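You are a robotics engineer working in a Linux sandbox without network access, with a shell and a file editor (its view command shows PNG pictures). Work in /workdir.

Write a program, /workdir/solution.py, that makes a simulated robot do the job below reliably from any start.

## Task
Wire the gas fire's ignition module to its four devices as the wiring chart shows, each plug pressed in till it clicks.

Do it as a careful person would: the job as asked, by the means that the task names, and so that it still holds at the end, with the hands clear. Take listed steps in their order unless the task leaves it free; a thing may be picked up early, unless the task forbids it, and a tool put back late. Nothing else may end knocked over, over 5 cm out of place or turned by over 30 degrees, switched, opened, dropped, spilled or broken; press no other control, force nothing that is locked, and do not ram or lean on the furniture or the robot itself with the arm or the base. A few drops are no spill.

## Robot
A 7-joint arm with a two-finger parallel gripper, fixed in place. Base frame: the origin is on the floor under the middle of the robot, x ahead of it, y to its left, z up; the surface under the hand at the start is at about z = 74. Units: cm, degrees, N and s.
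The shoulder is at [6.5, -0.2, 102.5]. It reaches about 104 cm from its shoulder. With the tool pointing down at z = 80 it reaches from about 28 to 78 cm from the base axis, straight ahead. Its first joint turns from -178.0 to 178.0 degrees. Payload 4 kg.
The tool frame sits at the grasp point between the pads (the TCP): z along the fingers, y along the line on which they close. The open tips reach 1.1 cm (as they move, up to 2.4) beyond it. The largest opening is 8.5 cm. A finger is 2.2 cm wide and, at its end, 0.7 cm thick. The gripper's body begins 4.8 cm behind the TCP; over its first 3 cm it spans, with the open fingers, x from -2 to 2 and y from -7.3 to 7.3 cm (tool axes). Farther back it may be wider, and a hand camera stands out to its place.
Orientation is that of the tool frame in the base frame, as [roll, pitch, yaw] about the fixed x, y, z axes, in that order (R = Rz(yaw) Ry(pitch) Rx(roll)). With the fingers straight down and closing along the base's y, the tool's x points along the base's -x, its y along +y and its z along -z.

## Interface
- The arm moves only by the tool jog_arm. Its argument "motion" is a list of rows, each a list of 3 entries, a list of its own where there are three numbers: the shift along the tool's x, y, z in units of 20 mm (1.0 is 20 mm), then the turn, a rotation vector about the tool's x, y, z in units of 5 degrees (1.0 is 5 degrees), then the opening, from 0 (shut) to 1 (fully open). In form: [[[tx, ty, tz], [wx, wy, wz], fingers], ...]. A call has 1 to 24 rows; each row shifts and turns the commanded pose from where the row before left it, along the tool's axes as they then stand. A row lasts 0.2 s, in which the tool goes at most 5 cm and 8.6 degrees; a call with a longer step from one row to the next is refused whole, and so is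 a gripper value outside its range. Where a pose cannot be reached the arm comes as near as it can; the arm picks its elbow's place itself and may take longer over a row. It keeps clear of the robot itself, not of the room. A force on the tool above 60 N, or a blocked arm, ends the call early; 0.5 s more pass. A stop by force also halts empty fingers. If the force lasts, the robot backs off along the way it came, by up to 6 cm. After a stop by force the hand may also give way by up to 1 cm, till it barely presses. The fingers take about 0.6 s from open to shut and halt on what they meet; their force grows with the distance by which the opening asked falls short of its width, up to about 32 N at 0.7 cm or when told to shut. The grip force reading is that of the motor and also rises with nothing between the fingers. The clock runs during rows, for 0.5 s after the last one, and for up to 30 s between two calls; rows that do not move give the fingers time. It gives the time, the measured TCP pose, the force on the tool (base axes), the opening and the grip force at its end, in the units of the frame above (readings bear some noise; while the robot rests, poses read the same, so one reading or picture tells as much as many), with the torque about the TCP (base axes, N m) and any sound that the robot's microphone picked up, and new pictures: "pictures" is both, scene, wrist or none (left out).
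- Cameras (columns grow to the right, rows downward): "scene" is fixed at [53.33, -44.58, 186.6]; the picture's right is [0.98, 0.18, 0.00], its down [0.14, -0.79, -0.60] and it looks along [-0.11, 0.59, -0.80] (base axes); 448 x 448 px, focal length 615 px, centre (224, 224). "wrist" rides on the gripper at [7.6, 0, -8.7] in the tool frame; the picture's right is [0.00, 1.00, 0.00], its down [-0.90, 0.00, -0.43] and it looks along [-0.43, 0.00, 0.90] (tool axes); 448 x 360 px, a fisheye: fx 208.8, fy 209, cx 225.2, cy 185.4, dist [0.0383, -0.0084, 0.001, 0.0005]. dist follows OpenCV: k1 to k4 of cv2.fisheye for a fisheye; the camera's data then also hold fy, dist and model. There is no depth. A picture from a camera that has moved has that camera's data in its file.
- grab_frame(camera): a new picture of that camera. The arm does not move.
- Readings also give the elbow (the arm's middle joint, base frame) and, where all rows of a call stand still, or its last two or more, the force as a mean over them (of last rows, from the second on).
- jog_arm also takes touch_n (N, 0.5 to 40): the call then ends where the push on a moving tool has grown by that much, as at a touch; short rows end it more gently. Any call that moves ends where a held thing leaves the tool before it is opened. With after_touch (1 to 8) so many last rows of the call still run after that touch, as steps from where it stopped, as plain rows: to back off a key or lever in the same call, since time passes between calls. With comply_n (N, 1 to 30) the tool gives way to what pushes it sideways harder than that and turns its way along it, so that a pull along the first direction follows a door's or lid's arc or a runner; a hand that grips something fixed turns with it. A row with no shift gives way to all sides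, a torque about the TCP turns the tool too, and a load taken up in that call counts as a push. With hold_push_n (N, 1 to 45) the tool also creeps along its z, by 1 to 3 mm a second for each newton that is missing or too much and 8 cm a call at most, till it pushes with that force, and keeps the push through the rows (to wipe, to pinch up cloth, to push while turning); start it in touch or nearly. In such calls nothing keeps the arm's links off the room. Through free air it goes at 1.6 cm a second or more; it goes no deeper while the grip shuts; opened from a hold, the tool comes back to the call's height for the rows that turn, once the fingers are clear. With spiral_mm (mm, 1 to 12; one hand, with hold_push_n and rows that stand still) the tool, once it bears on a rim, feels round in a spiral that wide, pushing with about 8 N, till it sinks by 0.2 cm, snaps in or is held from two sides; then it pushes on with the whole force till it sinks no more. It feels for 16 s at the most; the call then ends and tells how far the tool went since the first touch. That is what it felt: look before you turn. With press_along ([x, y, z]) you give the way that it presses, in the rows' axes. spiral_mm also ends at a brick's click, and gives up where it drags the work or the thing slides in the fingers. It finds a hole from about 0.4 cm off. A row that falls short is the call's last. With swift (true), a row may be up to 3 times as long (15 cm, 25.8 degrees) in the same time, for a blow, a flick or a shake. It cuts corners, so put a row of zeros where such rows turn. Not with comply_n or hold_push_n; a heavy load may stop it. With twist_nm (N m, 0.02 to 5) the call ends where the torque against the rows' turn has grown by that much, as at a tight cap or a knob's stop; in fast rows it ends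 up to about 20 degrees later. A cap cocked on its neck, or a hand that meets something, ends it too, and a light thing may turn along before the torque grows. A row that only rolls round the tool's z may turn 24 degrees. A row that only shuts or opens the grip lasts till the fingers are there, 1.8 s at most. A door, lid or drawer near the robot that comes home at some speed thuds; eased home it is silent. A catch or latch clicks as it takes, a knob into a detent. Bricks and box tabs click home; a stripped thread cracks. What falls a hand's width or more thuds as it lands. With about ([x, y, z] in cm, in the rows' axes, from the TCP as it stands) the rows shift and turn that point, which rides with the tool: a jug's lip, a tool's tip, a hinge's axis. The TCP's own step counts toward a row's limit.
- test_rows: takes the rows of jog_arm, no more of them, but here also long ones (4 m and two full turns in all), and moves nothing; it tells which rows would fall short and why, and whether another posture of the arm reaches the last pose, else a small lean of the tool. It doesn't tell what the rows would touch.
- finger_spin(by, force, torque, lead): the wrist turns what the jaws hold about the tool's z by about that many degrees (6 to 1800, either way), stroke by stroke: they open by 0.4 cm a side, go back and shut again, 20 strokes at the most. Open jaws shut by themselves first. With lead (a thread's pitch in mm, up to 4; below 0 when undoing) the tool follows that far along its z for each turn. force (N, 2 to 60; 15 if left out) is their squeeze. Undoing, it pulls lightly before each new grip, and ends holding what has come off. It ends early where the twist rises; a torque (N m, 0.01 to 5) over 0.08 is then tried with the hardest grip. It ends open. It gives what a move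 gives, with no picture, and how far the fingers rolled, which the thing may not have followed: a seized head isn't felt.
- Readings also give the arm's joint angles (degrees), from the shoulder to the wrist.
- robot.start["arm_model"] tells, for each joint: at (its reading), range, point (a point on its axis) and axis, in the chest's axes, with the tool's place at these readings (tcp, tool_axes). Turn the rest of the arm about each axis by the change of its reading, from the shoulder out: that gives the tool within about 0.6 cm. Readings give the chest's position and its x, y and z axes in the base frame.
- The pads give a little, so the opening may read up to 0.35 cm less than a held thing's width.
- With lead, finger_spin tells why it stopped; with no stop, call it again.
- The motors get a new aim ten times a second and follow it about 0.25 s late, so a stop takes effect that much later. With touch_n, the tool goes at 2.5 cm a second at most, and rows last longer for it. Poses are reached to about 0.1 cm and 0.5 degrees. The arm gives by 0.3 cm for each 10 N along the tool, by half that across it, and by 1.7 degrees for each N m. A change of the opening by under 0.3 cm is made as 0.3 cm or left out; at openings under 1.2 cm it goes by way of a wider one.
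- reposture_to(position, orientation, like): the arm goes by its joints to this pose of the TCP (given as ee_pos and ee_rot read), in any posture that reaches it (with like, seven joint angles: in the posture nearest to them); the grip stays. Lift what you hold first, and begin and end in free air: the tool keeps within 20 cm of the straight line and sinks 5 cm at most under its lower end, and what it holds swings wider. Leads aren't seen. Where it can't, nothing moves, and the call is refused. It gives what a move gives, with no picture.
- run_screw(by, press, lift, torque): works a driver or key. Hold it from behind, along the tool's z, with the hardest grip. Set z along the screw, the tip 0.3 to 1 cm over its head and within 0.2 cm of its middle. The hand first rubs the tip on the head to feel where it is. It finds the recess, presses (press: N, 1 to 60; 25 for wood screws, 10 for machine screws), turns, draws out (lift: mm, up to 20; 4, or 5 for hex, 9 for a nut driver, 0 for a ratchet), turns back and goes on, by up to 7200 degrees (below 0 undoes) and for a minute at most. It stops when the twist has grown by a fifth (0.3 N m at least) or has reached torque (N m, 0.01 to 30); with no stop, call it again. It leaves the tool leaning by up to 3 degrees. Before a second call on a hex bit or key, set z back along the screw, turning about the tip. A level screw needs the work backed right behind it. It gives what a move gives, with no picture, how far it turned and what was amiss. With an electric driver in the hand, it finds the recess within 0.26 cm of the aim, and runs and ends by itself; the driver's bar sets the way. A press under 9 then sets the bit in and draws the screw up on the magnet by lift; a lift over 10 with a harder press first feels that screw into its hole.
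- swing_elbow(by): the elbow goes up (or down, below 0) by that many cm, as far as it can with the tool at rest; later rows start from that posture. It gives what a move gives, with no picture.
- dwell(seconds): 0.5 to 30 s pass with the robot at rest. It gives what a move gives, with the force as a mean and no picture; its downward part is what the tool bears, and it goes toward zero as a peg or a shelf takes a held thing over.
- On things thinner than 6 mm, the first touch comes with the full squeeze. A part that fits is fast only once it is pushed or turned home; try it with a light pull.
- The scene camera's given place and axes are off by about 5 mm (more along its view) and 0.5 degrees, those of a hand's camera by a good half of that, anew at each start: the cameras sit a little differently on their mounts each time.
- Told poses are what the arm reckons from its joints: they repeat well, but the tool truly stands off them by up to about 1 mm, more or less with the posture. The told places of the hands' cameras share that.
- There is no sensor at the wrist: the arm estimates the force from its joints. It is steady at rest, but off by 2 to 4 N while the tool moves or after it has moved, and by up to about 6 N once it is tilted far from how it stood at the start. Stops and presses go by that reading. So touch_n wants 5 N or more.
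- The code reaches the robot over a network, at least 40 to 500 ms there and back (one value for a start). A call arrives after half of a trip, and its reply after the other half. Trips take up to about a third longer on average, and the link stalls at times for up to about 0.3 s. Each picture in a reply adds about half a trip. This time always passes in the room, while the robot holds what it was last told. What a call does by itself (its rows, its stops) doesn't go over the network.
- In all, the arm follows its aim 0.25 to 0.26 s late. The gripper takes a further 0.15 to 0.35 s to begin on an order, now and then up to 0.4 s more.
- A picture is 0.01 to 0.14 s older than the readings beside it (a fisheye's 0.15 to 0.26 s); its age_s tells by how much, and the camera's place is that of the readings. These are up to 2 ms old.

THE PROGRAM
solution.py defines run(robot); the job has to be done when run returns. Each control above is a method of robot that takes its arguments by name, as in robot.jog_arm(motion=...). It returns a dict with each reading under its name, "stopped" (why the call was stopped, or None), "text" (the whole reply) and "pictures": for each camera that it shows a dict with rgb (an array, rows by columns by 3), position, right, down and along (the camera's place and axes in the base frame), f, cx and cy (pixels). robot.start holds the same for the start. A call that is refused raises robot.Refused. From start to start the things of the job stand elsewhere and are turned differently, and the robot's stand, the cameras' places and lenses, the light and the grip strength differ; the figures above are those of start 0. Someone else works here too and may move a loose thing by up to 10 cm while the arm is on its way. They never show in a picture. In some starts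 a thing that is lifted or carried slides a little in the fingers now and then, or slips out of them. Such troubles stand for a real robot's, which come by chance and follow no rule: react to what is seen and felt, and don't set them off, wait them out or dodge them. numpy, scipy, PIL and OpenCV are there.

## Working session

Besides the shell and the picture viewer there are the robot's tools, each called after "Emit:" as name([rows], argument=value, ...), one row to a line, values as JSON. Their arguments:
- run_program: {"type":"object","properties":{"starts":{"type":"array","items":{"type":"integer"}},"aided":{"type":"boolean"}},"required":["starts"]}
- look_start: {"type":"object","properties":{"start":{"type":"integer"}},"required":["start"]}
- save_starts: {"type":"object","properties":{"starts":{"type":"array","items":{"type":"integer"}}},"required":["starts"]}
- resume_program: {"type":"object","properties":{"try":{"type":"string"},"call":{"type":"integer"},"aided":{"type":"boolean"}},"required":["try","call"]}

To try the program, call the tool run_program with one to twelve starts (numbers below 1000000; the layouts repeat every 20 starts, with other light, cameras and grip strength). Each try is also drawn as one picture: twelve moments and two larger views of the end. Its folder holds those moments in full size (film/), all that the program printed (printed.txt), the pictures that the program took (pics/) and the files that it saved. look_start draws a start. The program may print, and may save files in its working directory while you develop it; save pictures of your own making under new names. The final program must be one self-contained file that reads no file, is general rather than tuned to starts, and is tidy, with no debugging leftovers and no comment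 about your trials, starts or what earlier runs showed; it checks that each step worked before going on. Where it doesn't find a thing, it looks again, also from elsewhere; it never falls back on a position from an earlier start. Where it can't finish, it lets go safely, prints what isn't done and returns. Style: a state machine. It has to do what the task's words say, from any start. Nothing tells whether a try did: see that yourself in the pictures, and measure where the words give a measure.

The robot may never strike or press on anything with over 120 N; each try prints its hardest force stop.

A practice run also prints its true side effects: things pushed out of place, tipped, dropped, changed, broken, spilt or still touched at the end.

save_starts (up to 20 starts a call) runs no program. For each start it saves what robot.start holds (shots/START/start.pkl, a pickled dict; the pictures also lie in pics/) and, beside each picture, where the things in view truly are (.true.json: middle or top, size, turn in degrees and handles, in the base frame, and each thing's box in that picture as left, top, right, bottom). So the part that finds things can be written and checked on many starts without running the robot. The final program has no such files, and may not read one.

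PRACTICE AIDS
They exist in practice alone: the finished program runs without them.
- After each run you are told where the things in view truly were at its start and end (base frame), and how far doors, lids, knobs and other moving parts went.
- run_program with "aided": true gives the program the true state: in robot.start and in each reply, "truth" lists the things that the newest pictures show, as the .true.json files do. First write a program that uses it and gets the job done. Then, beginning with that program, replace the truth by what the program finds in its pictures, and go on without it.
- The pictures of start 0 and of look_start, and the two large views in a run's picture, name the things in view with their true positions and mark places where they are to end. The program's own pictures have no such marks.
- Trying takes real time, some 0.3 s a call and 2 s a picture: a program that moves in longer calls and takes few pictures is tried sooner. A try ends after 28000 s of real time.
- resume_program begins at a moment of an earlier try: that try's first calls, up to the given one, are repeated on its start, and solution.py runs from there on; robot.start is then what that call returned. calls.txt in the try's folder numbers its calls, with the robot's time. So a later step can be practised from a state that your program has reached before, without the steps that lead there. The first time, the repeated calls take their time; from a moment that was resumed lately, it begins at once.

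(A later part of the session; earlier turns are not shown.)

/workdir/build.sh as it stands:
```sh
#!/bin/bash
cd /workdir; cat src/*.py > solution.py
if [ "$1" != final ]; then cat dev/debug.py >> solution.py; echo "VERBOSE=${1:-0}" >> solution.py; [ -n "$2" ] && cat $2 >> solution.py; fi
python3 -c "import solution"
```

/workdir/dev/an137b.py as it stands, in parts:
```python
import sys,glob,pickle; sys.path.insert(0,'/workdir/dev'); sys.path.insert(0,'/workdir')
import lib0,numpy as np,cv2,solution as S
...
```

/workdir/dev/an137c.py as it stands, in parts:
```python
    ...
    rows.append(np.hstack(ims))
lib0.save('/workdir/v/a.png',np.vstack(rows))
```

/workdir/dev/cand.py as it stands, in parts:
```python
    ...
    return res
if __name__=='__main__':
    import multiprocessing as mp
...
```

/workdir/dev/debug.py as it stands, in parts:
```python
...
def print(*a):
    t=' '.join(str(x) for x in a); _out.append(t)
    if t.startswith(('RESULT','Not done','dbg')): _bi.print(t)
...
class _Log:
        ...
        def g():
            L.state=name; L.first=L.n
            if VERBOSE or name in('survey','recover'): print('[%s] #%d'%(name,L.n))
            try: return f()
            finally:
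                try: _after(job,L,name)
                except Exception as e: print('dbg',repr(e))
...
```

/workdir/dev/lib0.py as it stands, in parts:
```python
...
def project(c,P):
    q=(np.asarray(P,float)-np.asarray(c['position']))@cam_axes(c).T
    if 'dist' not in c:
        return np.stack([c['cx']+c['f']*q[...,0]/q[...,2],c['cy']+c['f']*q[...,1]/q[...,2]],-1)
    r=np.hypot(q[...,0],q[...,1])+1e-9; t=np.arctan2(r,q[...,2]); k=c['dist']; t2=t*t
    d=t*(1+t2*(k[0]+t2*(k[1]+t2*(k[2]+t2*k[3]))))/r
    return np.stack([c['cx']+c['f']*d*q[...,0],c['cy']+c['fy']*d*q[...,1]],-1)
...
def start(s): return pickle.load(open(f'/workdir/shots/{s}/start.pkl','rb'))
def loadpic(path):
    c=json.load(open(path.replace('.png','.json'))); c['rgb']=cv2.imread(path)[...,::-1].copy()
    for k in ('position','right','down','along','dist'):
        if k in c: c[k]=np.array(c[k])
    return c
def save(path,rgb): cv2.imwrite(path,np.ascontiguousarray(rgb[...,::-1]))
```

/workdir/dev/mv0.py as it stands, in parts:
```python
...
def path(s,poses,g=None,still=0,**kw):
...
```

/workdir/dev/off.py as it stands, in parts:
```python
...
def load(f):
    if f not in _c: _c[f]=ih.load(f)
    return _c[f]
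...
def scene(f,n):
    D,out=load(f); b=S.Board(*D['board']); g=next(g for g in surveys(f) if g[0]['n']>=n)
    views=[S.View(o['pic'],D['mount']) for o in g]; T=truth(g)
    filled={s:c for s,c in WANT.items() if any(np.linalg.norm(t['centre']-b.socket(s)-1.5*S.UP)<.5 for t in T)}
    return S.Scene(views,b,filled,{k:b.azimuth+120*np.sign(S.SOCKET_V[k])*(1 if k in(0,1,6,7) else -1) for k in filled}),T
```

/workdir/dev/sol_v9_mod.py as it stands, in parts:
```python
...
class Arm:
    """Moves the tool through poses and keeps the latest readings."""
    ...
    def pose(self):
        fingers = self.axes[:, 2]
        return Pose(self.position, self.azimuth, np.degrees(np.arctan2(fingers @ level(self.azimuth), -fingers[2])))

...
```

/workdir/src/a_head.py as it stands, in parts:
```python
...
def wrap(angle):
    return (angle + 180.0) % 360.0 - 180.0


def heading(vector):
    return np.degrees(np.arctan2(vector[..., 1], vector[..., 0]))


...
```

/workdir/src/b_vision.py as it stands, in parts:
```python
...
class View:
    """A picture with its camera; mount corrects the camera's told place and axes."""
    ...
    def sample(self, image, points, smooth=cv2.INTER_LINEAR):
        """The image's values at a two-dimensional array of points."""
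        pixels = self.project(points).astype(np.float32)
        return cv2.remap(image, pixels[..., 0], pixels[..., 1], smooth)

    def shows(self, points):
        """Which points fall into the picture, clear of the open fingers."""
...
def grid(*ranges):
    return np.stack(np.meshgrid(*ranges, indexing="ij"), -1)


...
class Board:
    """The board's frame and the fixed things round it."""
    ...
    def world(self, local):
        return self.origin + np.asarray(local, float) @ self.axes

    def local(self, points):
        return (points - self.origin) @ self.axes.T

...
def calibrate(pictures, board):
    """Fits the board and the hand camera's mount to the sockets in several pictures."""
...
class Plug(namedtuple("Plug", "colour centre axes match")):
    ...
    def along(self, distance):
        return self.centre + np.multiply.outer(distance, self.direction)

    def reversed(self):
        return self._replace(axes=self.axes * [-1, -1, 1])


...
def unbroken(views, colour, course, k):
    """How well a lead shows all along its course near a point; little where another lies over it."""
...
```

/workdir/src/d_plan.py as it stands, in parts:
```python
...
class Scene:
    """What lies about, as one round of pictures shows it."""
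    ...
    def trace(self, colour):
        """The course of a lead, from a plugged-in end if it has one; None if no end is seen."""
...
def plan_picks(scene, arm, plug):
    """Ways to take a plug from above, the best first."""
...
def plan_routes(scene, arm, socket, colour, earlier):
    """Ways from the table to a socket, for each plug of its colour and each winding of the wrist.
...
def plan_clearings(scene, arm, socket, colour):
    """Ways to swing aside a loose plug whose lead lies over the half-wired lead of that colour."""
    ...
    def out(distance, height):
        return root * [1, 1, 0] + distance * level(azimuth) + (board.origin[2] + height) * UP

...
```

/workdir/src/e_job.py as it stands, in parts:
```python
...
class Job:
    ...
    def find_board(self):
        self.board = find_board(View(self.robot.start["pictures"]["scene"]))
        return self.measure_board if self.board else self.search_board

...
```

Emit:
resume_program(try="033_start137", call=374, aided=true)

```text
start 137: the program ran to its end; ended at 2153 s after 326 calls; force stops 0; side effects: none; picture: runs/034_start137/film.png
truly, at the start (base frame, cm): red lead middle [56.1, -3.4, 74.3]; red plug middle [47.2, 4.7, 74.6], turned -104.0 degrees; red plug middle [45.4, -6.2, 74.6], turned -104.0 degrees; blue lead middle [55.7, 7.3, 74.4]; blue plug middle [44.5, 10.1, 74.6], turned -72.0 degrees; blue plug middle [47.5, -0.8, 74.6], turned -79.0 degrees; yellow lead middle [59.3, 17.0, 74.4]; yellow plug middle [53.9, 27.2, 74.6], turned -124.0 degrees; yellow plug middle [47.8, 18.2, 74.6], turned -122.0 degrees; green lead middle [56.8, -27.1, 74.3]; green plug middle [46.4, -22.1, 74.6], turned -88.0 degrees; green plug middle [46.8, -33.1, 74.6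], turned -88.0 degrees; wiring chart middle [77.9, -11.4, 87.3], turned -96.0 degrees
truly, at the end (base frame, cm): red lead middle [38.1, 4.7, 80.4]; red plug middle [31.4, 8.5, 79.1], turned -161.0 degrees; red plug middle [31.3, 1.3, 79.0], turned 10.0 degrees; blue lead middle [35.6, 4.3, 81.3]; blue plug middle [31.3, 17.4, 79.1], turned -146.0 degrees; blue plug middle [31.4, -3.0, 79.1], turned 23.0 degrees; yellow lead middle [33.3, -27.8, 80.7]; yellow plug middle [31.3, -27.5, 79.0], turned -25.0 degrees; yellow plug middle [40.0, -28.9, 75.0], turned -165.0 degrees; green lead middle [27.7, -12.4, 85.4]; green plug middle [31.3, -11.3, 79.0], turned 66.0 degrees; green plug middle [31.3, -18.5, 79.0], turned -44.0 degrees
Not done: the yellow plug is not in the module PILOT socket.
RESULT filled 7 tries [0, 0, 0, 0, 0, 0, 3, 10] real 1046
```

```bash
cd /workdir && cat runs/034_start137/dbg.txt | cut -c1-210 | grep -v -E "repo \[|    t=[0-9]+ filled"
```

```text
[survey] #0
    y [ 17.44 -11.08   0.71] az-172 dip6 m0.85 | err [0.03 0.05 0.11] ang 166 tilt 90
[survey] #5
    y [ 17.46 -11.09   0.67] az-173 dip4 m0.87 | err [0.04 0.03 0.07] ang 167 tilt 90
  FETCH 7 [19.8  -1.81  3.81] tilt 0.0 to [array([20., -2., 16.]), array([20., 19., 40.]), array([ 20., -18.,   4.])] cost 12.8 w 3.05
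[survey] #23
    y [ 17.37 -18.99   1.59] az0 dip40 m0.91 | err [ 0.05  0.03 -0.  ] ang 69 tilt 52
  SOCKET 7 try 2 y [ 17.36 -18.99   1.63] az1 dip39 m0.92 | err [0.04 0.04 0.03] ang 71 tilt 52 cost 1.7
    pick tilt 0 open 3.0 cost 0.0 az 1; seat [ 16. -14.] az -75 straight -130 cost 1.1 
    check_grip #40: w 1.32 reserve 0.84 face [ 1.51 -1.01 -0.01] true off [-0.04 -0.    0.47] tilt 73 
      #51 jog_ t=1269 p=[ 46.57 -17.06  77.49] F=[ 0.1 -0.3  3.6] w=1.15 J=[ 56  80  64 125 -54   8 -46] stopped in row 1: the held thing left the tool; the commanded pose is now the measured one
    FLATTEN 0.99 2.37/1 3.40/1 3.52/3 3.48/9 3.44/16 3.40/22 3.37/27 3.32/34 3.49/4
regrip: the plug will not lie flat
[recover] #51
[survey] #52
  SOCKET 7 try 3 y [ 15.77 -13.52   0.63] az-45 dip0 m0.89 | err [-0.04  0.11 -0.17] ang 0 tilt 90 cost 1.5
    pick tilt 0 open 3.0 cost 0.0 az -45; seat [ 17.5 -22. ] az -75 straight -130 cost 0.8 
    check_grip #70: w 1.27 reserve 0.92 face [ 1.5  -1.45 -0.  ] true off [-0.01  0.    0.17] tilt 93 
    carry [([16.0, -23.0, 4.0], -83), ([6.0, -18.0, 12.0], -115), ([-0.0, -22.0, 5.0], -115)] room/slack/drag [ 1.31 21.8   0.  ] maxF 2
    aim #75: w 1.27 reserve 0.89 face [ 1.5  -1.38  0.01] true off [0.07 0.04 0.15] tilt 4 lean -115
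    press: -0.49/-2 0.05/-2s 0.22/1 0.31/5 0.44/9 0.54/14 0.87/13! 0.96/17 0.97/24
[survey] #88
[survey] #95
  FETCH 4 [ 10.7  -14.07   5.77] tilt 0.0 to [array([ 11., -14.,  11.]), array([ 18., -22.,  11.]), array([ 16., -22.,   4.])] cost 17.1 w 0.0
fetch: the jaws missed the lead
[recover] #108
[survey] #109
[survey] #117
  FETCH 4 [ 11.64 -11.03   4.05] tilt -25.0 to [array([ 12., -11.,  16.]), array([ 17., -22.,  16.]), array([ 13., -22.,   5.])] cost 21.0 w 0.0
fetch: the jaws missed the lead
[recover] #130
[survey] #131
[survey] #138
  FETCH 4 [  9.88 -11.22   4.94] tilt 0.0 to [array([ 10., -11.,  15.]), array([ 17., -22.,  15.]), array([ 13., -22.,   5.])] cost 26.5 w 0.0
fetch: the jaws missed the lead
[recover] #152
[survey] #153
[survey] #160
  FETCH 4 [  9.54 -15.31   4.41] tilt 0.0 to [array([ 10., -15.,  19.]), array([ 10., -22.,  19.]), array([ 10., -22.,   7.])] cost 33.4 w 3.0
[survey] #175
[survey] #183
  FETCH 4 [  9.2  -24.97   4.69] tilt 0.0 to [array([  9., -25.,  19.]), array([ 10., -22.,  19.]), array([ 10., -22.,   7.])] cost 35.7 w 3.0
[survey] #198
[survey] #205
  FETCH 4 [  8.24 -20.63   6.39] tilt 0.0 to [array([  8., -21.,  16.]), array([ 17., -22.,  16.]), array([ 13., -22.,   5.])] cost 39.7 w 0.0
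fetch: the jaws missed the lead
[recover] #220
[survey] #221
[survey] #229
  FETCH 4 [  9.53 -24.57   4.46] tilt -12.0 to [array([ 10., -25.,  19.]), array([ 10., -22.,  19.]), array([ 10., -22.,   7.])] cost 49.0 w 3.05
[survey] #244
[survey] #252
  FETCH 4 [  9.11 -23.09   6.53] tilt 25.0 to [array([  9., -23.,  13.]), array([ 11., -36.,  13.]), array([ 10., -34.,   4.])] cost 55.6 w 0.0
fetch: the jaws missed the lead
[recover] #265
[survey] #266
    y [  8.14 -21.69   1.42] az109 dip-10 m0.87 | err [0.11 0.15 0.32] ang 11 tilt 90
[survey] #274
      #290 jog_ t=2048 p=[ 38.6  -31.39  79.26] F=[ 0.5 -3.3  0.2] w=0.19 J=[-36  38  10 106 -10  35  48] stopped in row 1: the force on the tool changed by as much as was asked; the commanded pose now lies on 
  FETCH 4 [  7.39 -25.09   5.78] tilt 0.0 to [array([  7., -25.,  19.]), array([ 10., -22.,  19.]), array([ 10., -22.,   7.])] cost 60.7 w 0.19
fetch: stopped in row 1: the force on the tool changed by as much as was asked; the commanded pose now lies on the row's line, as far along as the tool got
[recover] #290
      #291 jog_ t=2050 p=[ 38.59 -31.26  79.23] F=[ 1.5 -1.   0.6] w=0.19 J=[-38  38  10 106 -10  36  49] stopped in row 2: the force on the tool changed by as much as was asked; the commanded pose now lies on 
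[survey] #292
[survey] #299
      #316 jog_ t=2123 p=[ 38.81 -31.98  79.4 ] F=[ 3.2 -4.7 -0.6] w=0.29 J=[-42  44   1  92   4  54  15] stopped in row 1: the force on the tool changed by as much as was asked; the commanded pose now lies on 
  FETCH 4 [  6.98 -26.53   5.9 ] tilt -12.0 to [array([  7., -27.,  19.]), array([ 10., -22.,  19.]), array([ 10., -22.,   7.])] cost 67.2 w 0.29
fetch: stopped in row 1: the force on the tool changed by as much as was asked; the commanded pose now lies on the row's line, as far along as the tool got
[recover] #316
      #317 jog_ t=2125 p=[ 38.83 -32.02  79.36] F=[ 0.9  0.3 -0.6] w=0.19 J=[-42  45   1  92   3  54  15] stopped in row 2: the force on the tool changed by as much as was asked; the commanded pose now lies on 
[survey] #318
Not done: the yellow plug is not in the module PILOT socket.
END red plug [ 0.09 13.45  5.1 ] 2
END red plug [-0.    6.25  5.  ] 0
END blue plug [-0.02 22.35  5.1 ] 3
END blue plug [0.1  1.95 5.1 ] 2
END yellow plug [  0.03 -22.55   5.  ] 0
END yellow plug [  8.73 -23.94   1.  ] 83
END green plug [ 0.01 -6.35  5.  ] 0
END green plug [  0.02 -13.55   5.  ] 0
RESULT filled 7 tries [0, 0, 0, 0, 0, 0, 3, 10] real 1046
```

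View /workdir/runs/034_start137/film.png

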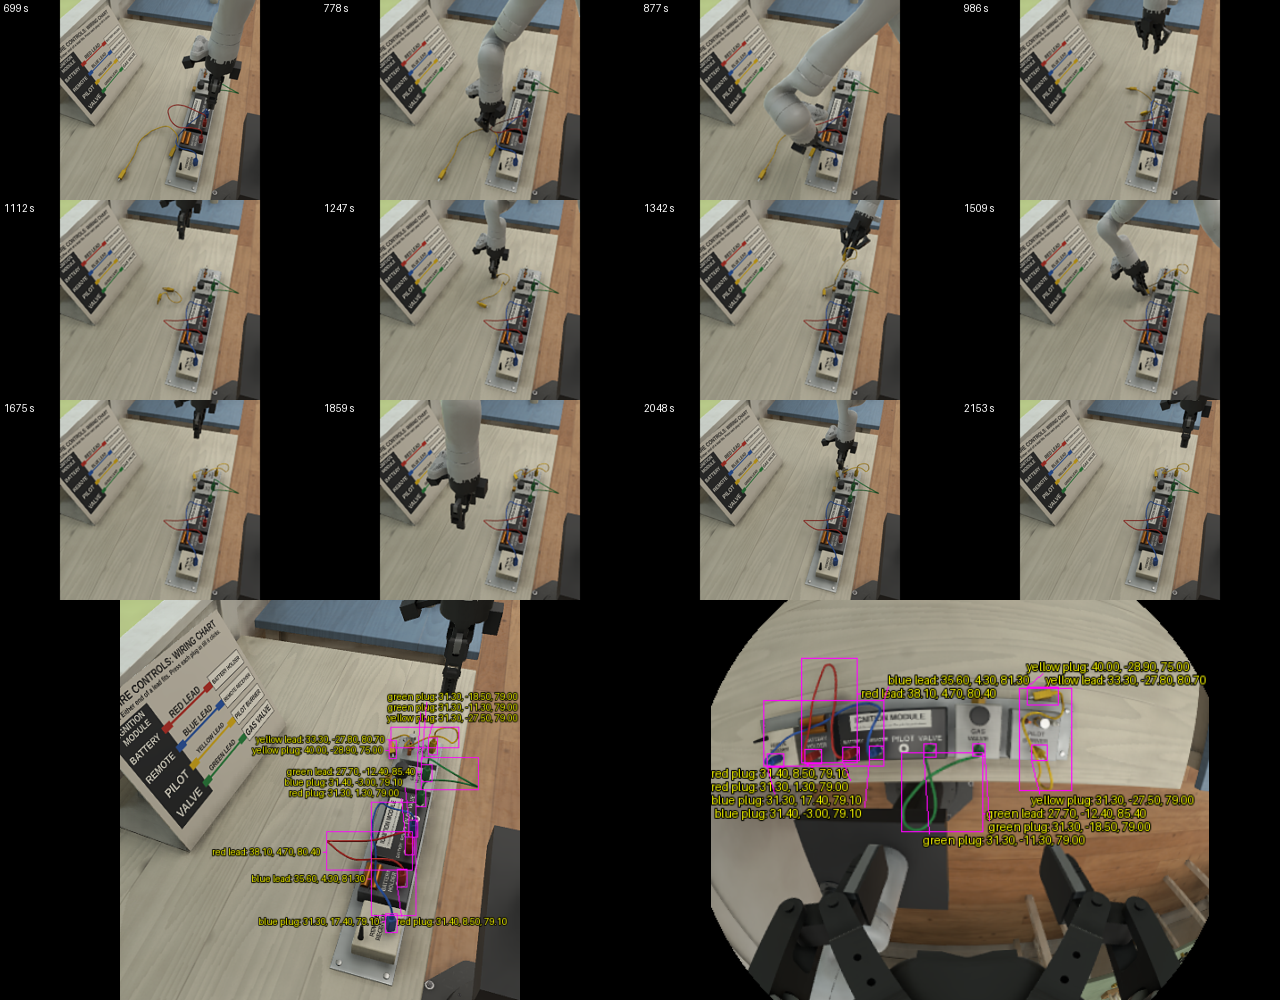

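```bash
cd /workdir && cat > dev/seq.py <<'EOF'
# seq.py RUN...: stitched top views of each survey
import sys; sys.path.insert(0,'/workdir/dev'); sys.path.insert(0,'/workdir')
import lib0,numpy as np,cv2,glob,solution as S
def surveys(d):
    fs=sorted(glob.glob(f'/workdir/runs/{d}/pics/*_wrist.png'))[1:]; P=[lib0.loadpic(f) for f in fs]
    b=S.find_board(S.View(P[0])); b,m=S.calibrate(P[1:7],b)
    G=[[]]
    for f,p in list(zip(fs,P))[7:]:
        q=b.local(p['position'])
        if q[2]>29 and abs(S.wrap(S.heading(-np.array(p['down']))-b.azimuth))<20: G[-1].append((f,p))
        elif G[-1]: G.append([])
    return b,m,[g for g in G if len(g)>=5]
def stitched(b,m,g,res=.2):
    pts=b.world(S.grid(np.arange(38,-5,-res),np.arange(42,-42,-res),[.3])[:,:,0])
    V=[S.View(p,m) for f,p in g[:5]]
    w=np.array([v.shows(pts)/np.linalg.norm(pts-v.position,axis=-1) for v in V]).argmax(0)
    im=np.take_along_axis(np.array([v.sample(v.rgb,pts,cv2.INTER_CUBIC) for v in V]),w[None,...,None],0)[0].copy()
    cv2.putText(im,g[0][0].split('/')[-3][4:]+' '+g[0][0][-13:-10],(5,16),0,0.5,(255,0,255),1); return im
if __name__=='__main__':
    ims=[]
    for a in sys.argv[1:]:
        d,lo,hi=(a.split(':')+['0','99'])[:3]
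        b,m,G=surveys(d); ims+=[stitched(b,m,g) for g in G[int(lo):int(hi)]]
        while len(ims)%4: ims.append(ims[0]*0)
    lib0.save('/workdir/v/a.png',np.vstack([np.hstack(ims[i:i+4]) for i in range(0,len(ims),4)]))
EOF
python3 dev/seq.py 031_start137:2:10 027_start117:2:10 023_start77:2:10; grep -E "SOCKET|pick|FETCH" runs/023_start77/dbg.txt | cut -c1-170
```

```text
  SOCKET 6 try 1 g [ 15.62 -28.07   0.63] az-178 dip0 m0.91 | err [ 0.07 -0.04  0.03] ang 0 tilt 90 cost 2.7
    pick tilt 0 open 3.0 cost 0.0 az -178; seat [ 16. -26.] az -120 straight -193 cost 2.1 
  SOCKET 6 try 2 g [ 15.45 -27.11   0.63] az-149 dip0 m0.87 | err [0.   0.02 0.03] ang 1 tilt 90 cost 3.7
    pick tilt 12 open 3.0 cost 0.5 az -149; seat [ 14.5 -34. ] az -120 straight -193 cost 2.5 
  SOCKET 5 try 1 g [ 11.84 -14.12   0.98] az-42 dip14 m0.91 | err [-0.09  0.02 -0.02] ang 86 tilt 77 cost 3.0
    pick tilt 0 open 3.0 cost 0.0 az -42; seat [ 17.5 -18. ] az -75 straight 90 cost 2.6 
  SOCKET 1 try 1 r [15.98  9.65  0.63] az165 dip-0 m0.93 | err [ 0.09 -0.12  0.03] ang 1 tilt 90 cost 2.2
    pick tilt 0 open 3.0 cost 0.0 az 165; seat [20.5 10. ] az 105 straight 134 cost 0.6 
  SOCKET 2 try 1 b [14.75  4.03  0.63] az23 dip-0 m0.94 | err [ 0.05 -0.04 -0.07] ang 180 tilt 90 cost 2.1
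    pick tilt 0 open 3.0 cost 0.6 az 23; seat [22.25  4.04] az 44 straight 0 cost 1.6 ASIDE blue flip 180
  SOCKET 2 try 2 r [13.56 -2.18  0.63] az-114 dip0 m0.93 | err [0.05 0.06 0.03] ang 0 tilt 90 cost 2.4
    pick tilt 0 open 3.0 cost 0.0 az -114; seat [14.5 -2. ] az -90 straight -90 cost 1.8 
  SOCKET 0 try 1 b [13.28 15.1   0.63] az17 dip-0 m0.71 | err [ 0.09 -0.07  0.03] ang 180 tilt 90 cost 3.6
    pick tilt 0 open 3.0 cost 0.0 az 17; seat [16. 30.] az -60 straight 140 cost 1.1 ASIDE blue flip -180
  SOCKET 0 try 2 b [15.87 30.14  0.63] az141 dip-0 m0.94 | err [ 0.1  -0.13  0.03] ang 0 tilt 90 cost 0.7
    pick tilt 0 open 3.0 cost 0.0 az 141; seat [16. 30.] az 120 straight 140 cost 0.1 
  SOCKET 3 try 1 b [20.83  4.22  0.63] az-71 dip0 m0.92 | err [ 0.03 -0.06  0.03] ang 0 tilt 90 cost 3.8
    pick tilt 0 open 3.0 cost 0.0 az -71; seat [20.5 18. ] az -45 straight -90 cost 3.0 
  SOCKET 7 try 1 y [21.35 30.93  0.63] az80 dip-0 m0.92 | err [-0.01 -0.14  0.03] ang 0 tilt 90 cost 12.2
    pick tilt 0 open 3.0 cost 0.0 az 80; seat [ 25. -28.] az -60 straight -114 cost 10.2 
  SOCKET 7 try 2 y [ 23.12 -21.77   0.63] az-32 dip0 m0.93 | err [-0.01 -0.05  0.03] ang 0 tilt 90 cost 2.9
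    pick tilt 0 open 3.0 cost 0.0 az -32; seat [ 22. -36.] az -60 straight -122 cost 2.0 
  SOCKET 4 try 1 y [12.34 -2.08  0.63] az70 dip-0 m0.83 | err [ 0.03 -0.04  0.03] ang 161 tilt 90 cost 8.2
    pick tilt 0 open 3.0 cost 0.0 az 70; seat [17.5 -6. ] az 60 straight 90 cost 7.7 Traceback (most recent call last):
  File "/workdir/dev/seq.py", line 23, in <module>
    b,m,G=surveys(d); ims+=[stitched(b,m,g) for g in G[int(lo):int(hi)]]
          ~~~~~~~^^^
  File "/workdir/dev/seq.py", line 6, in surveys
    b=S.find_board(S.View(P[0])); b,m=S.calibrate(P[1:7],b)
                          ~^^^
IndexError: list index out of range
```

View /workdir/v/a.png

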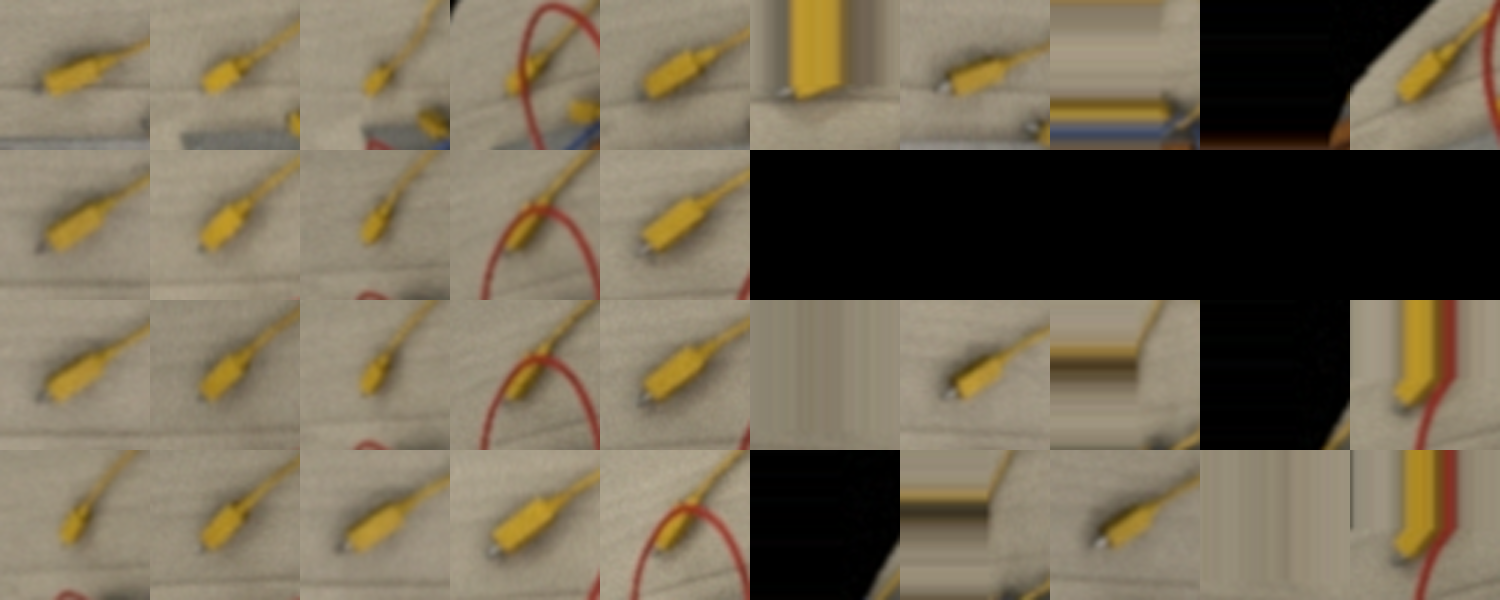

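```bash
cd /workdir && ls -d runs/*start117 runs/*start77 runs/*start57 runs/*start17; for d in runs/*start117 runs/*start77 runs/031_start137; do echo $d $(ls $d/pics | wc -l); done; a=$(basename $(ls -d runs/*start117)); python3 dev/seq.py 031_start137:2:10 $a:2:10 023_start77:2:10
```

```text
runs/021_start17
runs/022_start57
runs/023_start77
runs/024_start77
runs/026_start117
runs/026_start117 464
runs/023_start77 268
runs/024_start77 16
runs/031_start137 400
```

View /workdir/v/a.png

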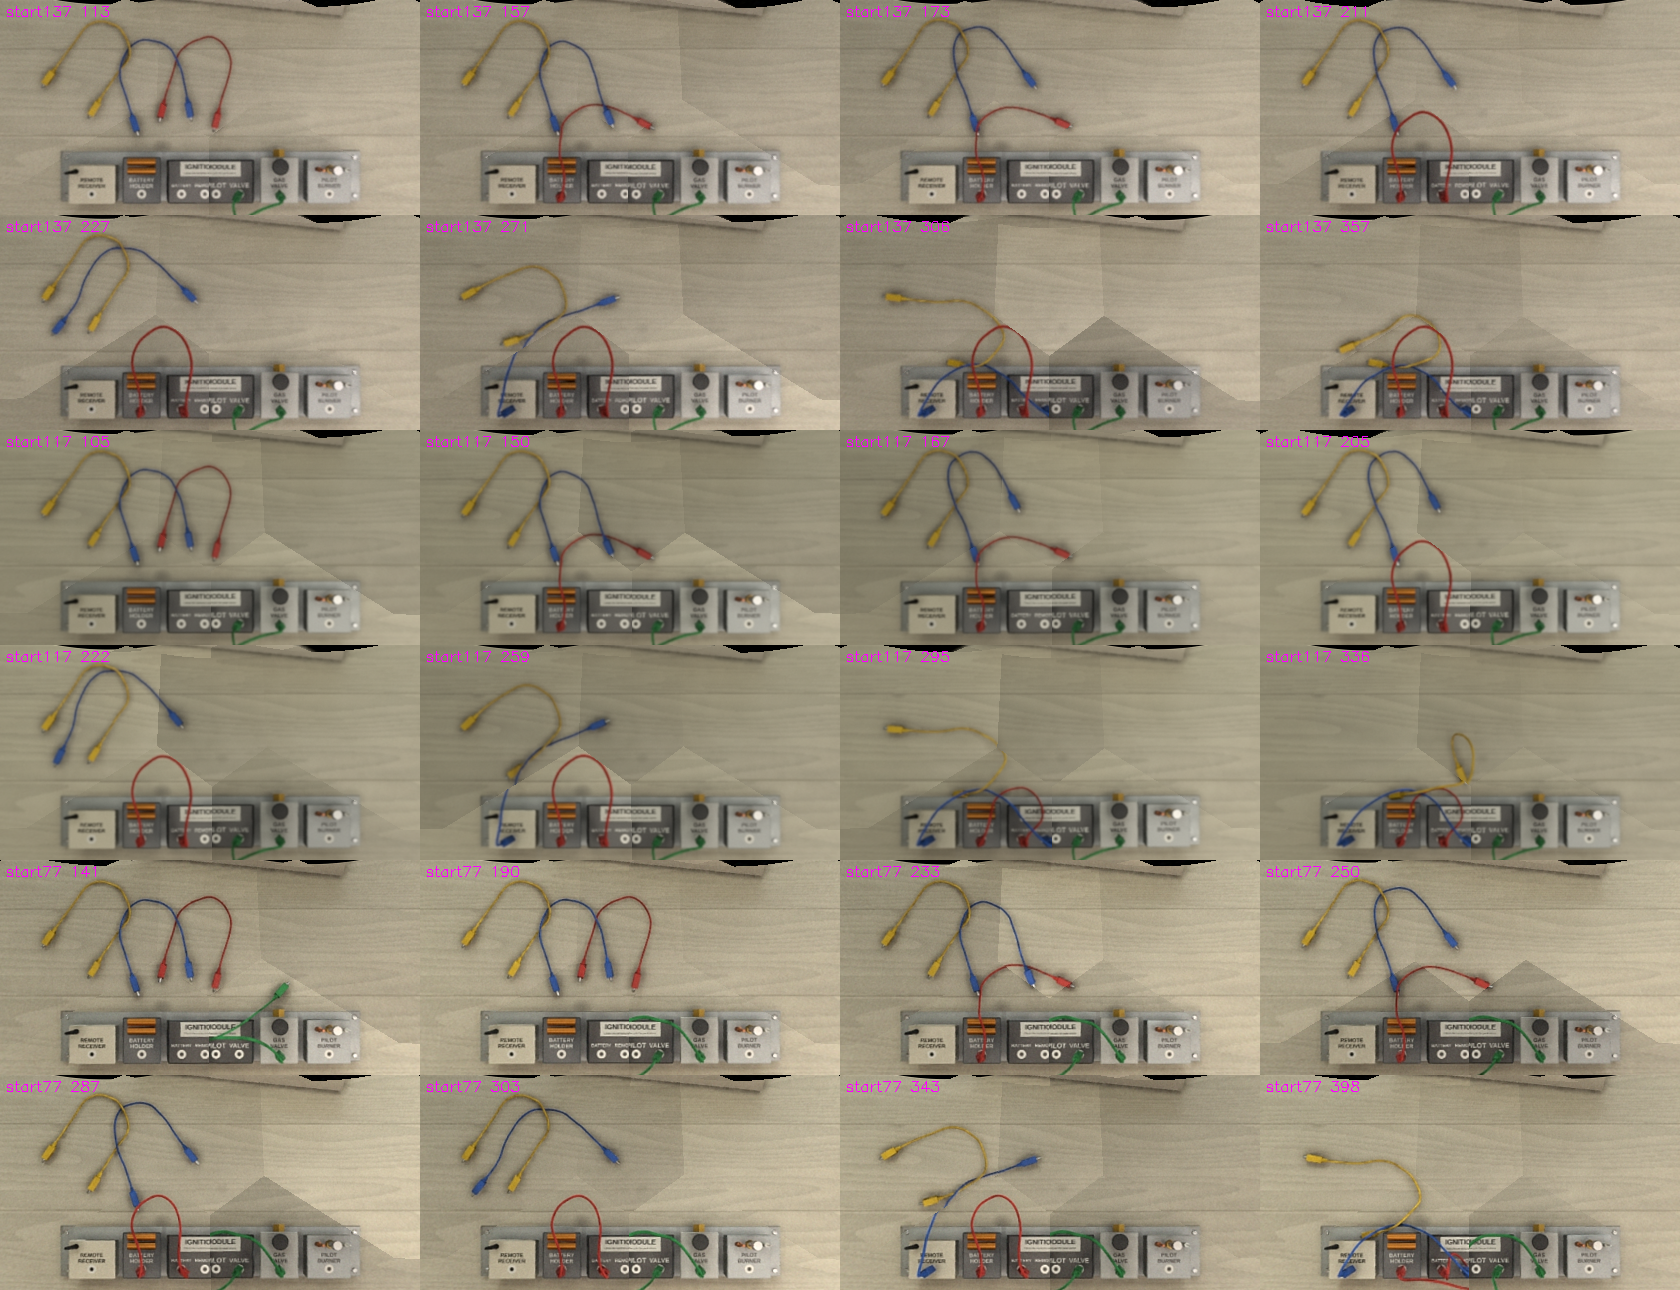

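```bash
cd /workdir && ./build.sh final && cat > dev/clr.py <<'EOF'
import sys; sys.path.insert(0,'/workdir/dev'); sys.path.insert(0,'/workdir')
import lib0,numpy as np,cv2,glob,solution as S,seq,pickle
np.set_printoptions(precision=2,suppress=True,linewidth=200)
class R: start=lib0.start(17)
arm=S.Arm(R); rows=[]; out=[]
for d,n in (('031_start137',271),('026_start117',259),('023_start77',343),('022_start57',-7),('021_start17',-7)):
    b,m,G=seq.surveys(d); g=next(g for g in G if int(g[0][0][-13:-10])==n) if n>0 else G[-n]
    V=[S.View(p,m) for f,p in g[:5]]
    filled={6:'green',5:'green',1:'red',2:'red',0:'blue'}
    sc=S.Scene(V,b,filled,{k:120. for k in filled}); print(d,sorted(sc.filled),[(p.colour,b.local(p.centre),round(p.match,2)) for p in sc.plugs])
    out.append(([p for f,p in g[:5]],(*b.origin,b.azimuth),m))
    if 'blue' not in sc.wired: continue
    under=sc.wired['blue']; ims=[]
    for plug in (p for p in sc.plugs if p.colour=='yellow'):
        course = sc.trace(plug.colour)
        course = min(course, course[::-1], key=lambda points: np.linalg.norm(points[0] - plug.centre))
        course = np.vstack([plug.along(np.arange(2.0, -2.0, -1.0)), course])
        gaps = np.linalg.norm(course[:18, None, :2] - under[:, :2], axis=-1)
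        k, j = np.unravel_index(gaps.argmin(), gaps.shape)
        print('  ',b.local(plug.centre),k,j,'gaps',gaps.min(1)[:14],'\n   dz',np.array([course[i,2]-under[gaps[i].argmin(),2] for i in range(14)]),'\n   lead',np.array([S.unbroken(V,'yellow',course,i)-S.unbroken(V,'blue',under,gaps[i].argmin()) for i in range(14)]),len(S.plan_picks(sc,arm,plug)),len(S.plan_picks(sc,arm,plug.reversed())))
    print('   plans',[(round(r.cost,1),b.local(r.seats[0].place)) for r in S.plan_clearings(sc,arm,3,'blue')])
    for v in V:
        x,y=v.project(b.world([15,15,1])); ims.append(cv2.resize(cv2.getRectSubPix(v.rgb,(110,80),(float(x),float(y))),None,fx=3,fy=3,interpolation=cv2.INTER_CUBIC))
    rows.append(np.hstack(ims))
pickle.dump(out,open('/workdir/dev/clr.pkl','wb'))
lib0.save('/workdir/v/a.png',np.vstack(rows))
EOF
python3 dev/clr.py
```

```text
031_start137 [0, 1, 2, 5, 6] [('blue', array([20.96,  4.38,  0.62]), np.float64(0.93)), ('yellow', array([22.43, 32.04,  0.56]), np.float64(0.93)), ('yellow', array([13.03, 23.74,  0.63]), np.float64(0.91))]
   [22.43 32.04  0.56] 17 25 gaps [15.68 15.3  14.91 14.53 14.07 13.68 13.28 13.05 12.76 12.49 12.18 12.01 11.89 11.85] 
   dz [-1.18 -0.9  -0.62 -0.66 -0.73 -0.59 -0.45 -0.49 -0.43 -0.39 -0.28 -0.15 -0.11  0.08] 
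   lead [-0.32 -0.2   0.83  0.7   0.38  0.39  0.37  0.36  0.34  0.33  0.3   0.38  0.37  0.34] 48 60
   [13.03 23.74  0.63] 6 19 gaps [4.25 3.42 2.71 2.06 0.71 0.52 0.42 0.57 0.73 0.69 0.59 0.49 0.52 0.85] 
   dz [-2.   -1.89 -1.78 -1.09  0.11 -0.15 -0.54 -0.56 -0.37 -0.2   0.02  0.16  0.16  0.16] 
   lead [-0.27  0.03  0.72  0.63 -0.17 -0.08 -0.08 -0.08  0.09  0.24  0.23  0.25  0.27  0.32] 60 48
   plans []
026_start117 [0, 1, 2, 5, 6] [('blue', array([22.17,  6.34,  0.57]), np.float64(0.91)), ('yellow', array([22.5 , 32.31,  0.43]), np.float64(0.93))]
   [22.5  32.31  0.43] 17 26 gaps [14.31 14.07 13.88 13.75 13.55 13.35 13.21 13.15 13.14 13.15 13.24 13.34 13.34 13.28] 
   dz [-1.12 -0.87 -0.85 -0.68 -0.51 -0.53 -0.56 -0.59 -0.66 -0.69 -0.72 -0.86 -0.78 -0.31] 
   lead [0.   0.09 1.   0.84 0.4  0.36 0.3  0.27 0.32 0.29 0.29 0.3  0.32 0.33] 60 48
   plans []
023_start77 [0, 1, 2, 5, 6] [('blue', array([20.83,  4.22,  0.68]), np.float64(0.96)), ('yellow', array([22.43, 32.08,  0.44]), np.float64(0.94)), ('yellow', array([13.04, 23.87,  0.63]), np.float64(0.93))]
   [22.43 32.08  0.44] 17 25 gaps [15.78 15.42 15.09 14.74 14.3  13.84 13.37 13.04 12.77 12.54 12.29 12.08 11.96 11.72] 
   dz [-1.01 -1.17 -0.93 -0.83 -1.07 -0.86 -0.66 -0.58 -0.49 -0.31 -0.26 -0.31 -0.21 -0.19] 
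   lead [-0.57 -0.51  0.4   0.44  0.14  0.33  0.28  0.28  0.3   0.38  0.48  0.51  0.61  0.58] 48 60
   [13.04 23.87  0.63] 6 19 gaps [4.61 3.77 3.03 2.25 0.83 0.51 0.33 0.53 0.64 0.65 0.65 0.5  0.4  0.88] 
   dz [-1.66 -1.68 -1.69 -1.15 -0.25 -0.55 -0.66 -0.73 -0.46 -0.27 -0.08  0.29  0.35  0.26] 
   lead [-0.52 -0.31  0.48  0.25 -0.46 -0.52 -0.28 -0.25  0.13  0.31  0.37  0.37  0.39  0.42] 60 60
   plans []
022_start57 [0, 1, 2, 5, 6] [('blue', array([22.19,  6.24,  0.68]), np.float64(0.94)), ('yellow', array([22.53, 32.15,  0.59]), np.float64(0.95))]
   [22.53 32.15  0.59] 17 27 gaps [14.31 14.12 13.94 13.83 13.74 13.55 13.42 13.35 13.31 13.33 13.26 13.13 13.19 13.26] 
   dz [-0.92 -0.99 -0.73 -0.8  -0.65 -0.52 -0.65 -0.46 -0.45 -0.57 -0.52 -0.48 -0.23 -0.13] 
   lead [-0.04  0.    0.96  0.9   0.42  0.44  0.37  0.39  0.41  0.36  0.45  0.46  0.47  0.48] 48 60
   plans []
021_start17 [1, 2, 5, 6] [('blue', array([15.84, 30.11,  0.55]), np.float64(0.99)), ('blue', array([23.2 ,  6.86,  0.64]), np.float64(0.97)), ('yellow', array([22.56, 32.28,  0.52]), np.float64(0.96)), ('yellow', array([16.51, 23.24,  0.56]), np.float64(0.95))]
```

View /workdir/v/a.png

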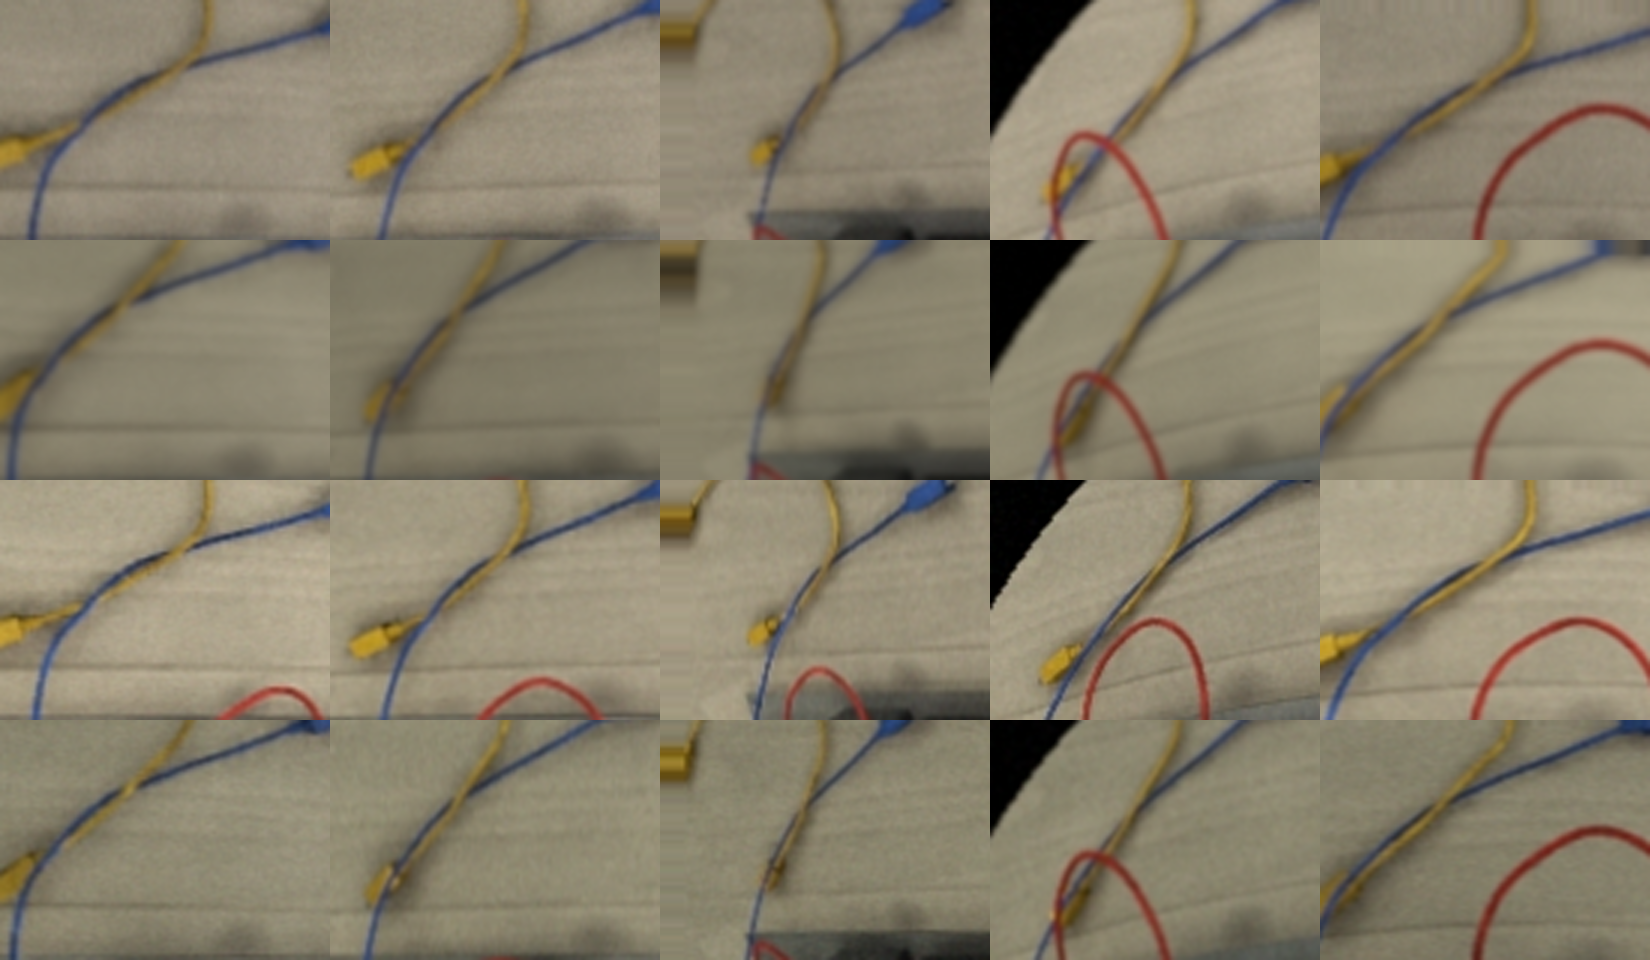

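```bash
cd /workdir && cat > dev/zoom.py <<'EOF'
# zoom.py u v RUN:idx,idx ...
import sys; sys.path.insert(0,'/workdir/dev'); sys.path.insert(0,'/workdir')
import lib0,numpy as np,cv2,solution as S,seq
u,v=map(float,sys.argv[1:3]); ims=[]
for a in sys.argv[3:]:
    d,ks=a.split(':'); b,m,G=seq.surveys(d)
    for k in ks.split(','):
        g=G[int(k)]; V=min((S.View(p,m) for f,p in g[:5]),key=lambda w:np.linalg.norm(w.position-b.world([u,v,0])))
        pts=b.world(S.grid(np.arange(u+13,u-13,-.05),np.arange(v+10,v-10,-.05),[.3])[:,:,0])
        im=V.sample(V.rgb,pts,cv2.INTER_CUBIC).copy(); cv2.putText(im,d[4:]+' '+g[0][0][-13:-10],(5,16),0,0.5,(255,0,255),1); ims.append(im)
while len(ims)%4: ims.append(ims[0]*0)
lib0.save('/workdir/v/a.png',np.vstack([np.hstack(ims[i:i+4]) for i in range(0,len(ims),4)]))
EOF
python3 dev/zoom.py 24 20 023_start77:0,5,6,7 022_start57:0,5 021_start17:0,6
```

```text
(no output)
```

View /workdir/v/a.png

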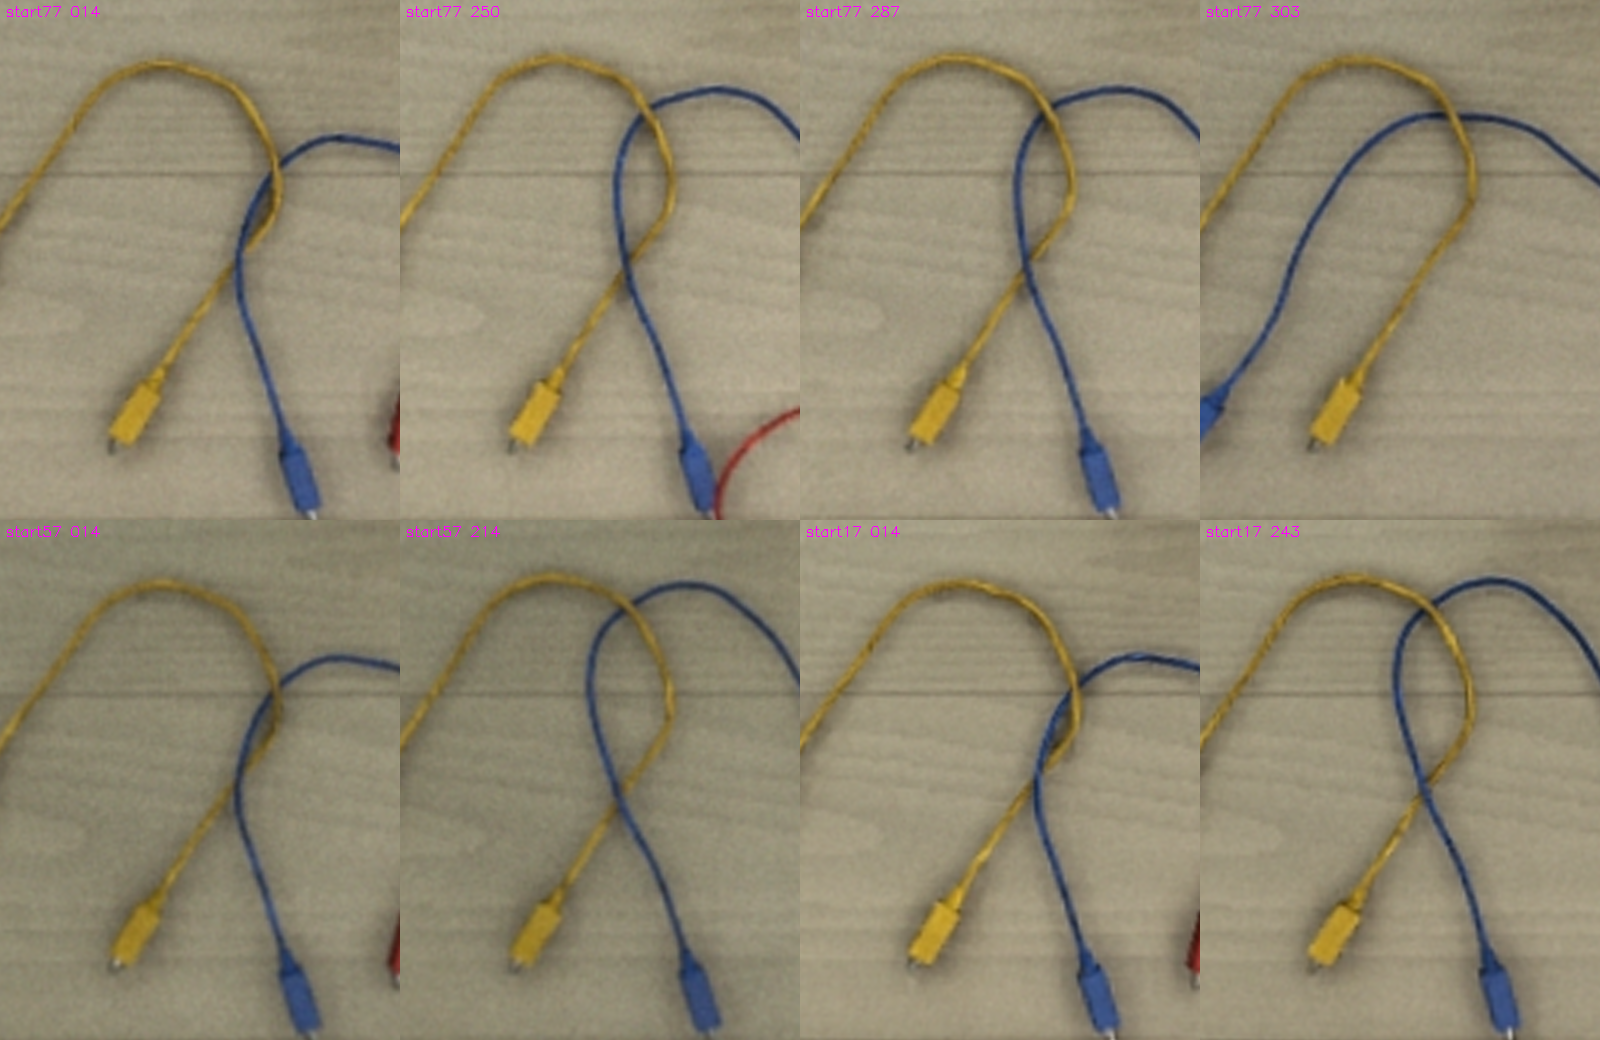

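```bash
cd /workdir && cat > dev/an034.py <<'EOF'
import sys; sys.path.insert(0,'/workdir/dev'); sys.path.insert(0,'/workdir')
import off,ih,lib0,numpy as np,cv2; from off import S
f='034_start137'; D,out=off.load(f); b=S.Board(*D['board']); arm=off.arm(f); ims=[]
for n in (23,95,183,274,318):
    sc,T=off.scene(f,n); sc.leans[7]=-115.
    print(n,sorted(sc.filled))
    for p in sc.plugs:
        for q in (p,p.reversed()):
            P=S.plan_picks(sc,arm,q); print('  ',b.local(p.centre),round(S.heading(q.direction)),round(q.dip),len(P),[(round(k.cost,1),k.pose.tilt) for k in P[:1]])
    print('   routes',[(r.flip,round(r.cost,1)) for r in S.plan_routes(sc,arm,4,'yellow',[])])
    c=sc.wired.get('yellow',None)
    if c is None: c=sc.trace('yellow')
    row=[]
    for v in sorted(sc.views,key=lambda v:np.linalg.norm(v.position-c.mean(0)))[:4]:
        x,y=v.project(c.mean(0)); im=cv2.resize(cv2.getRectSubPix(v.rgb,(200,140),(float(x),float(y))),None,fx=2,fy=2,interpolation=cv2.INTER_CUBIC)
        for q in (v.project(c)-[x,y]+[100,70])*2: cv2.circle(im,(int(q[0]),int(q[1])),1,(255,0,255),-1)
        row.append(im)
    ims.append(np.hstack(row))
lib0.save('/workdir/v/a.png',np.vstack(ims))
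EOF
python3 dev/an034.py
```

```text
23 [0, 1, 2, 3, 5, 6]
   [ 17.37 -18.99   1.59] 0 40 48 [(np.float64(0.0), 0.0)]
   [ 17.37 -18.99   1.59] 180 -40 12 [(np.float64(1.8), 25.0)]
   [17.74 -1.57  0.8 ] 162 2 60 [(np.float64(0.0), 0.0)]
   [17.74 -1.57  0.8 ] -18 -2 48 [(np.float64(0.1), 0.0)]
   routes [(0, np.float64(22.4)), (180, np.float64(67.3)), (-180, np.float64(15.1)), (180, np.float64(37.9))]
95 [0, 1, 2, 3, 5, 6, 7]
   [ 10.   -12.18   0.82] 111 -8 0 []
   [ 10.   -12.18   0.82] -69 8 0 []
   routes []
183 [0, 1, 2, 3, 5, 6, 7]
   [  9.12 -22.2    0.87] 106 -8 0 []
   [  9.12 -22.2    0.87] -74 8 0 []
   routes []
274 [0, 1, 2, 3, 5, 6, 7]
   [  8.14 -21.83   1.25] 110 -5 0 []
   [  8.14 -21.83   1.25] -70 5 0 []
   routes []
318 [0, 1, 2, 3, 5, 6, 7]
   [  8.84 -23.88   1.15] 102 -3 0 []
   [  8.84 -23.88   1.15] -78 3 0 []
   routes []
```

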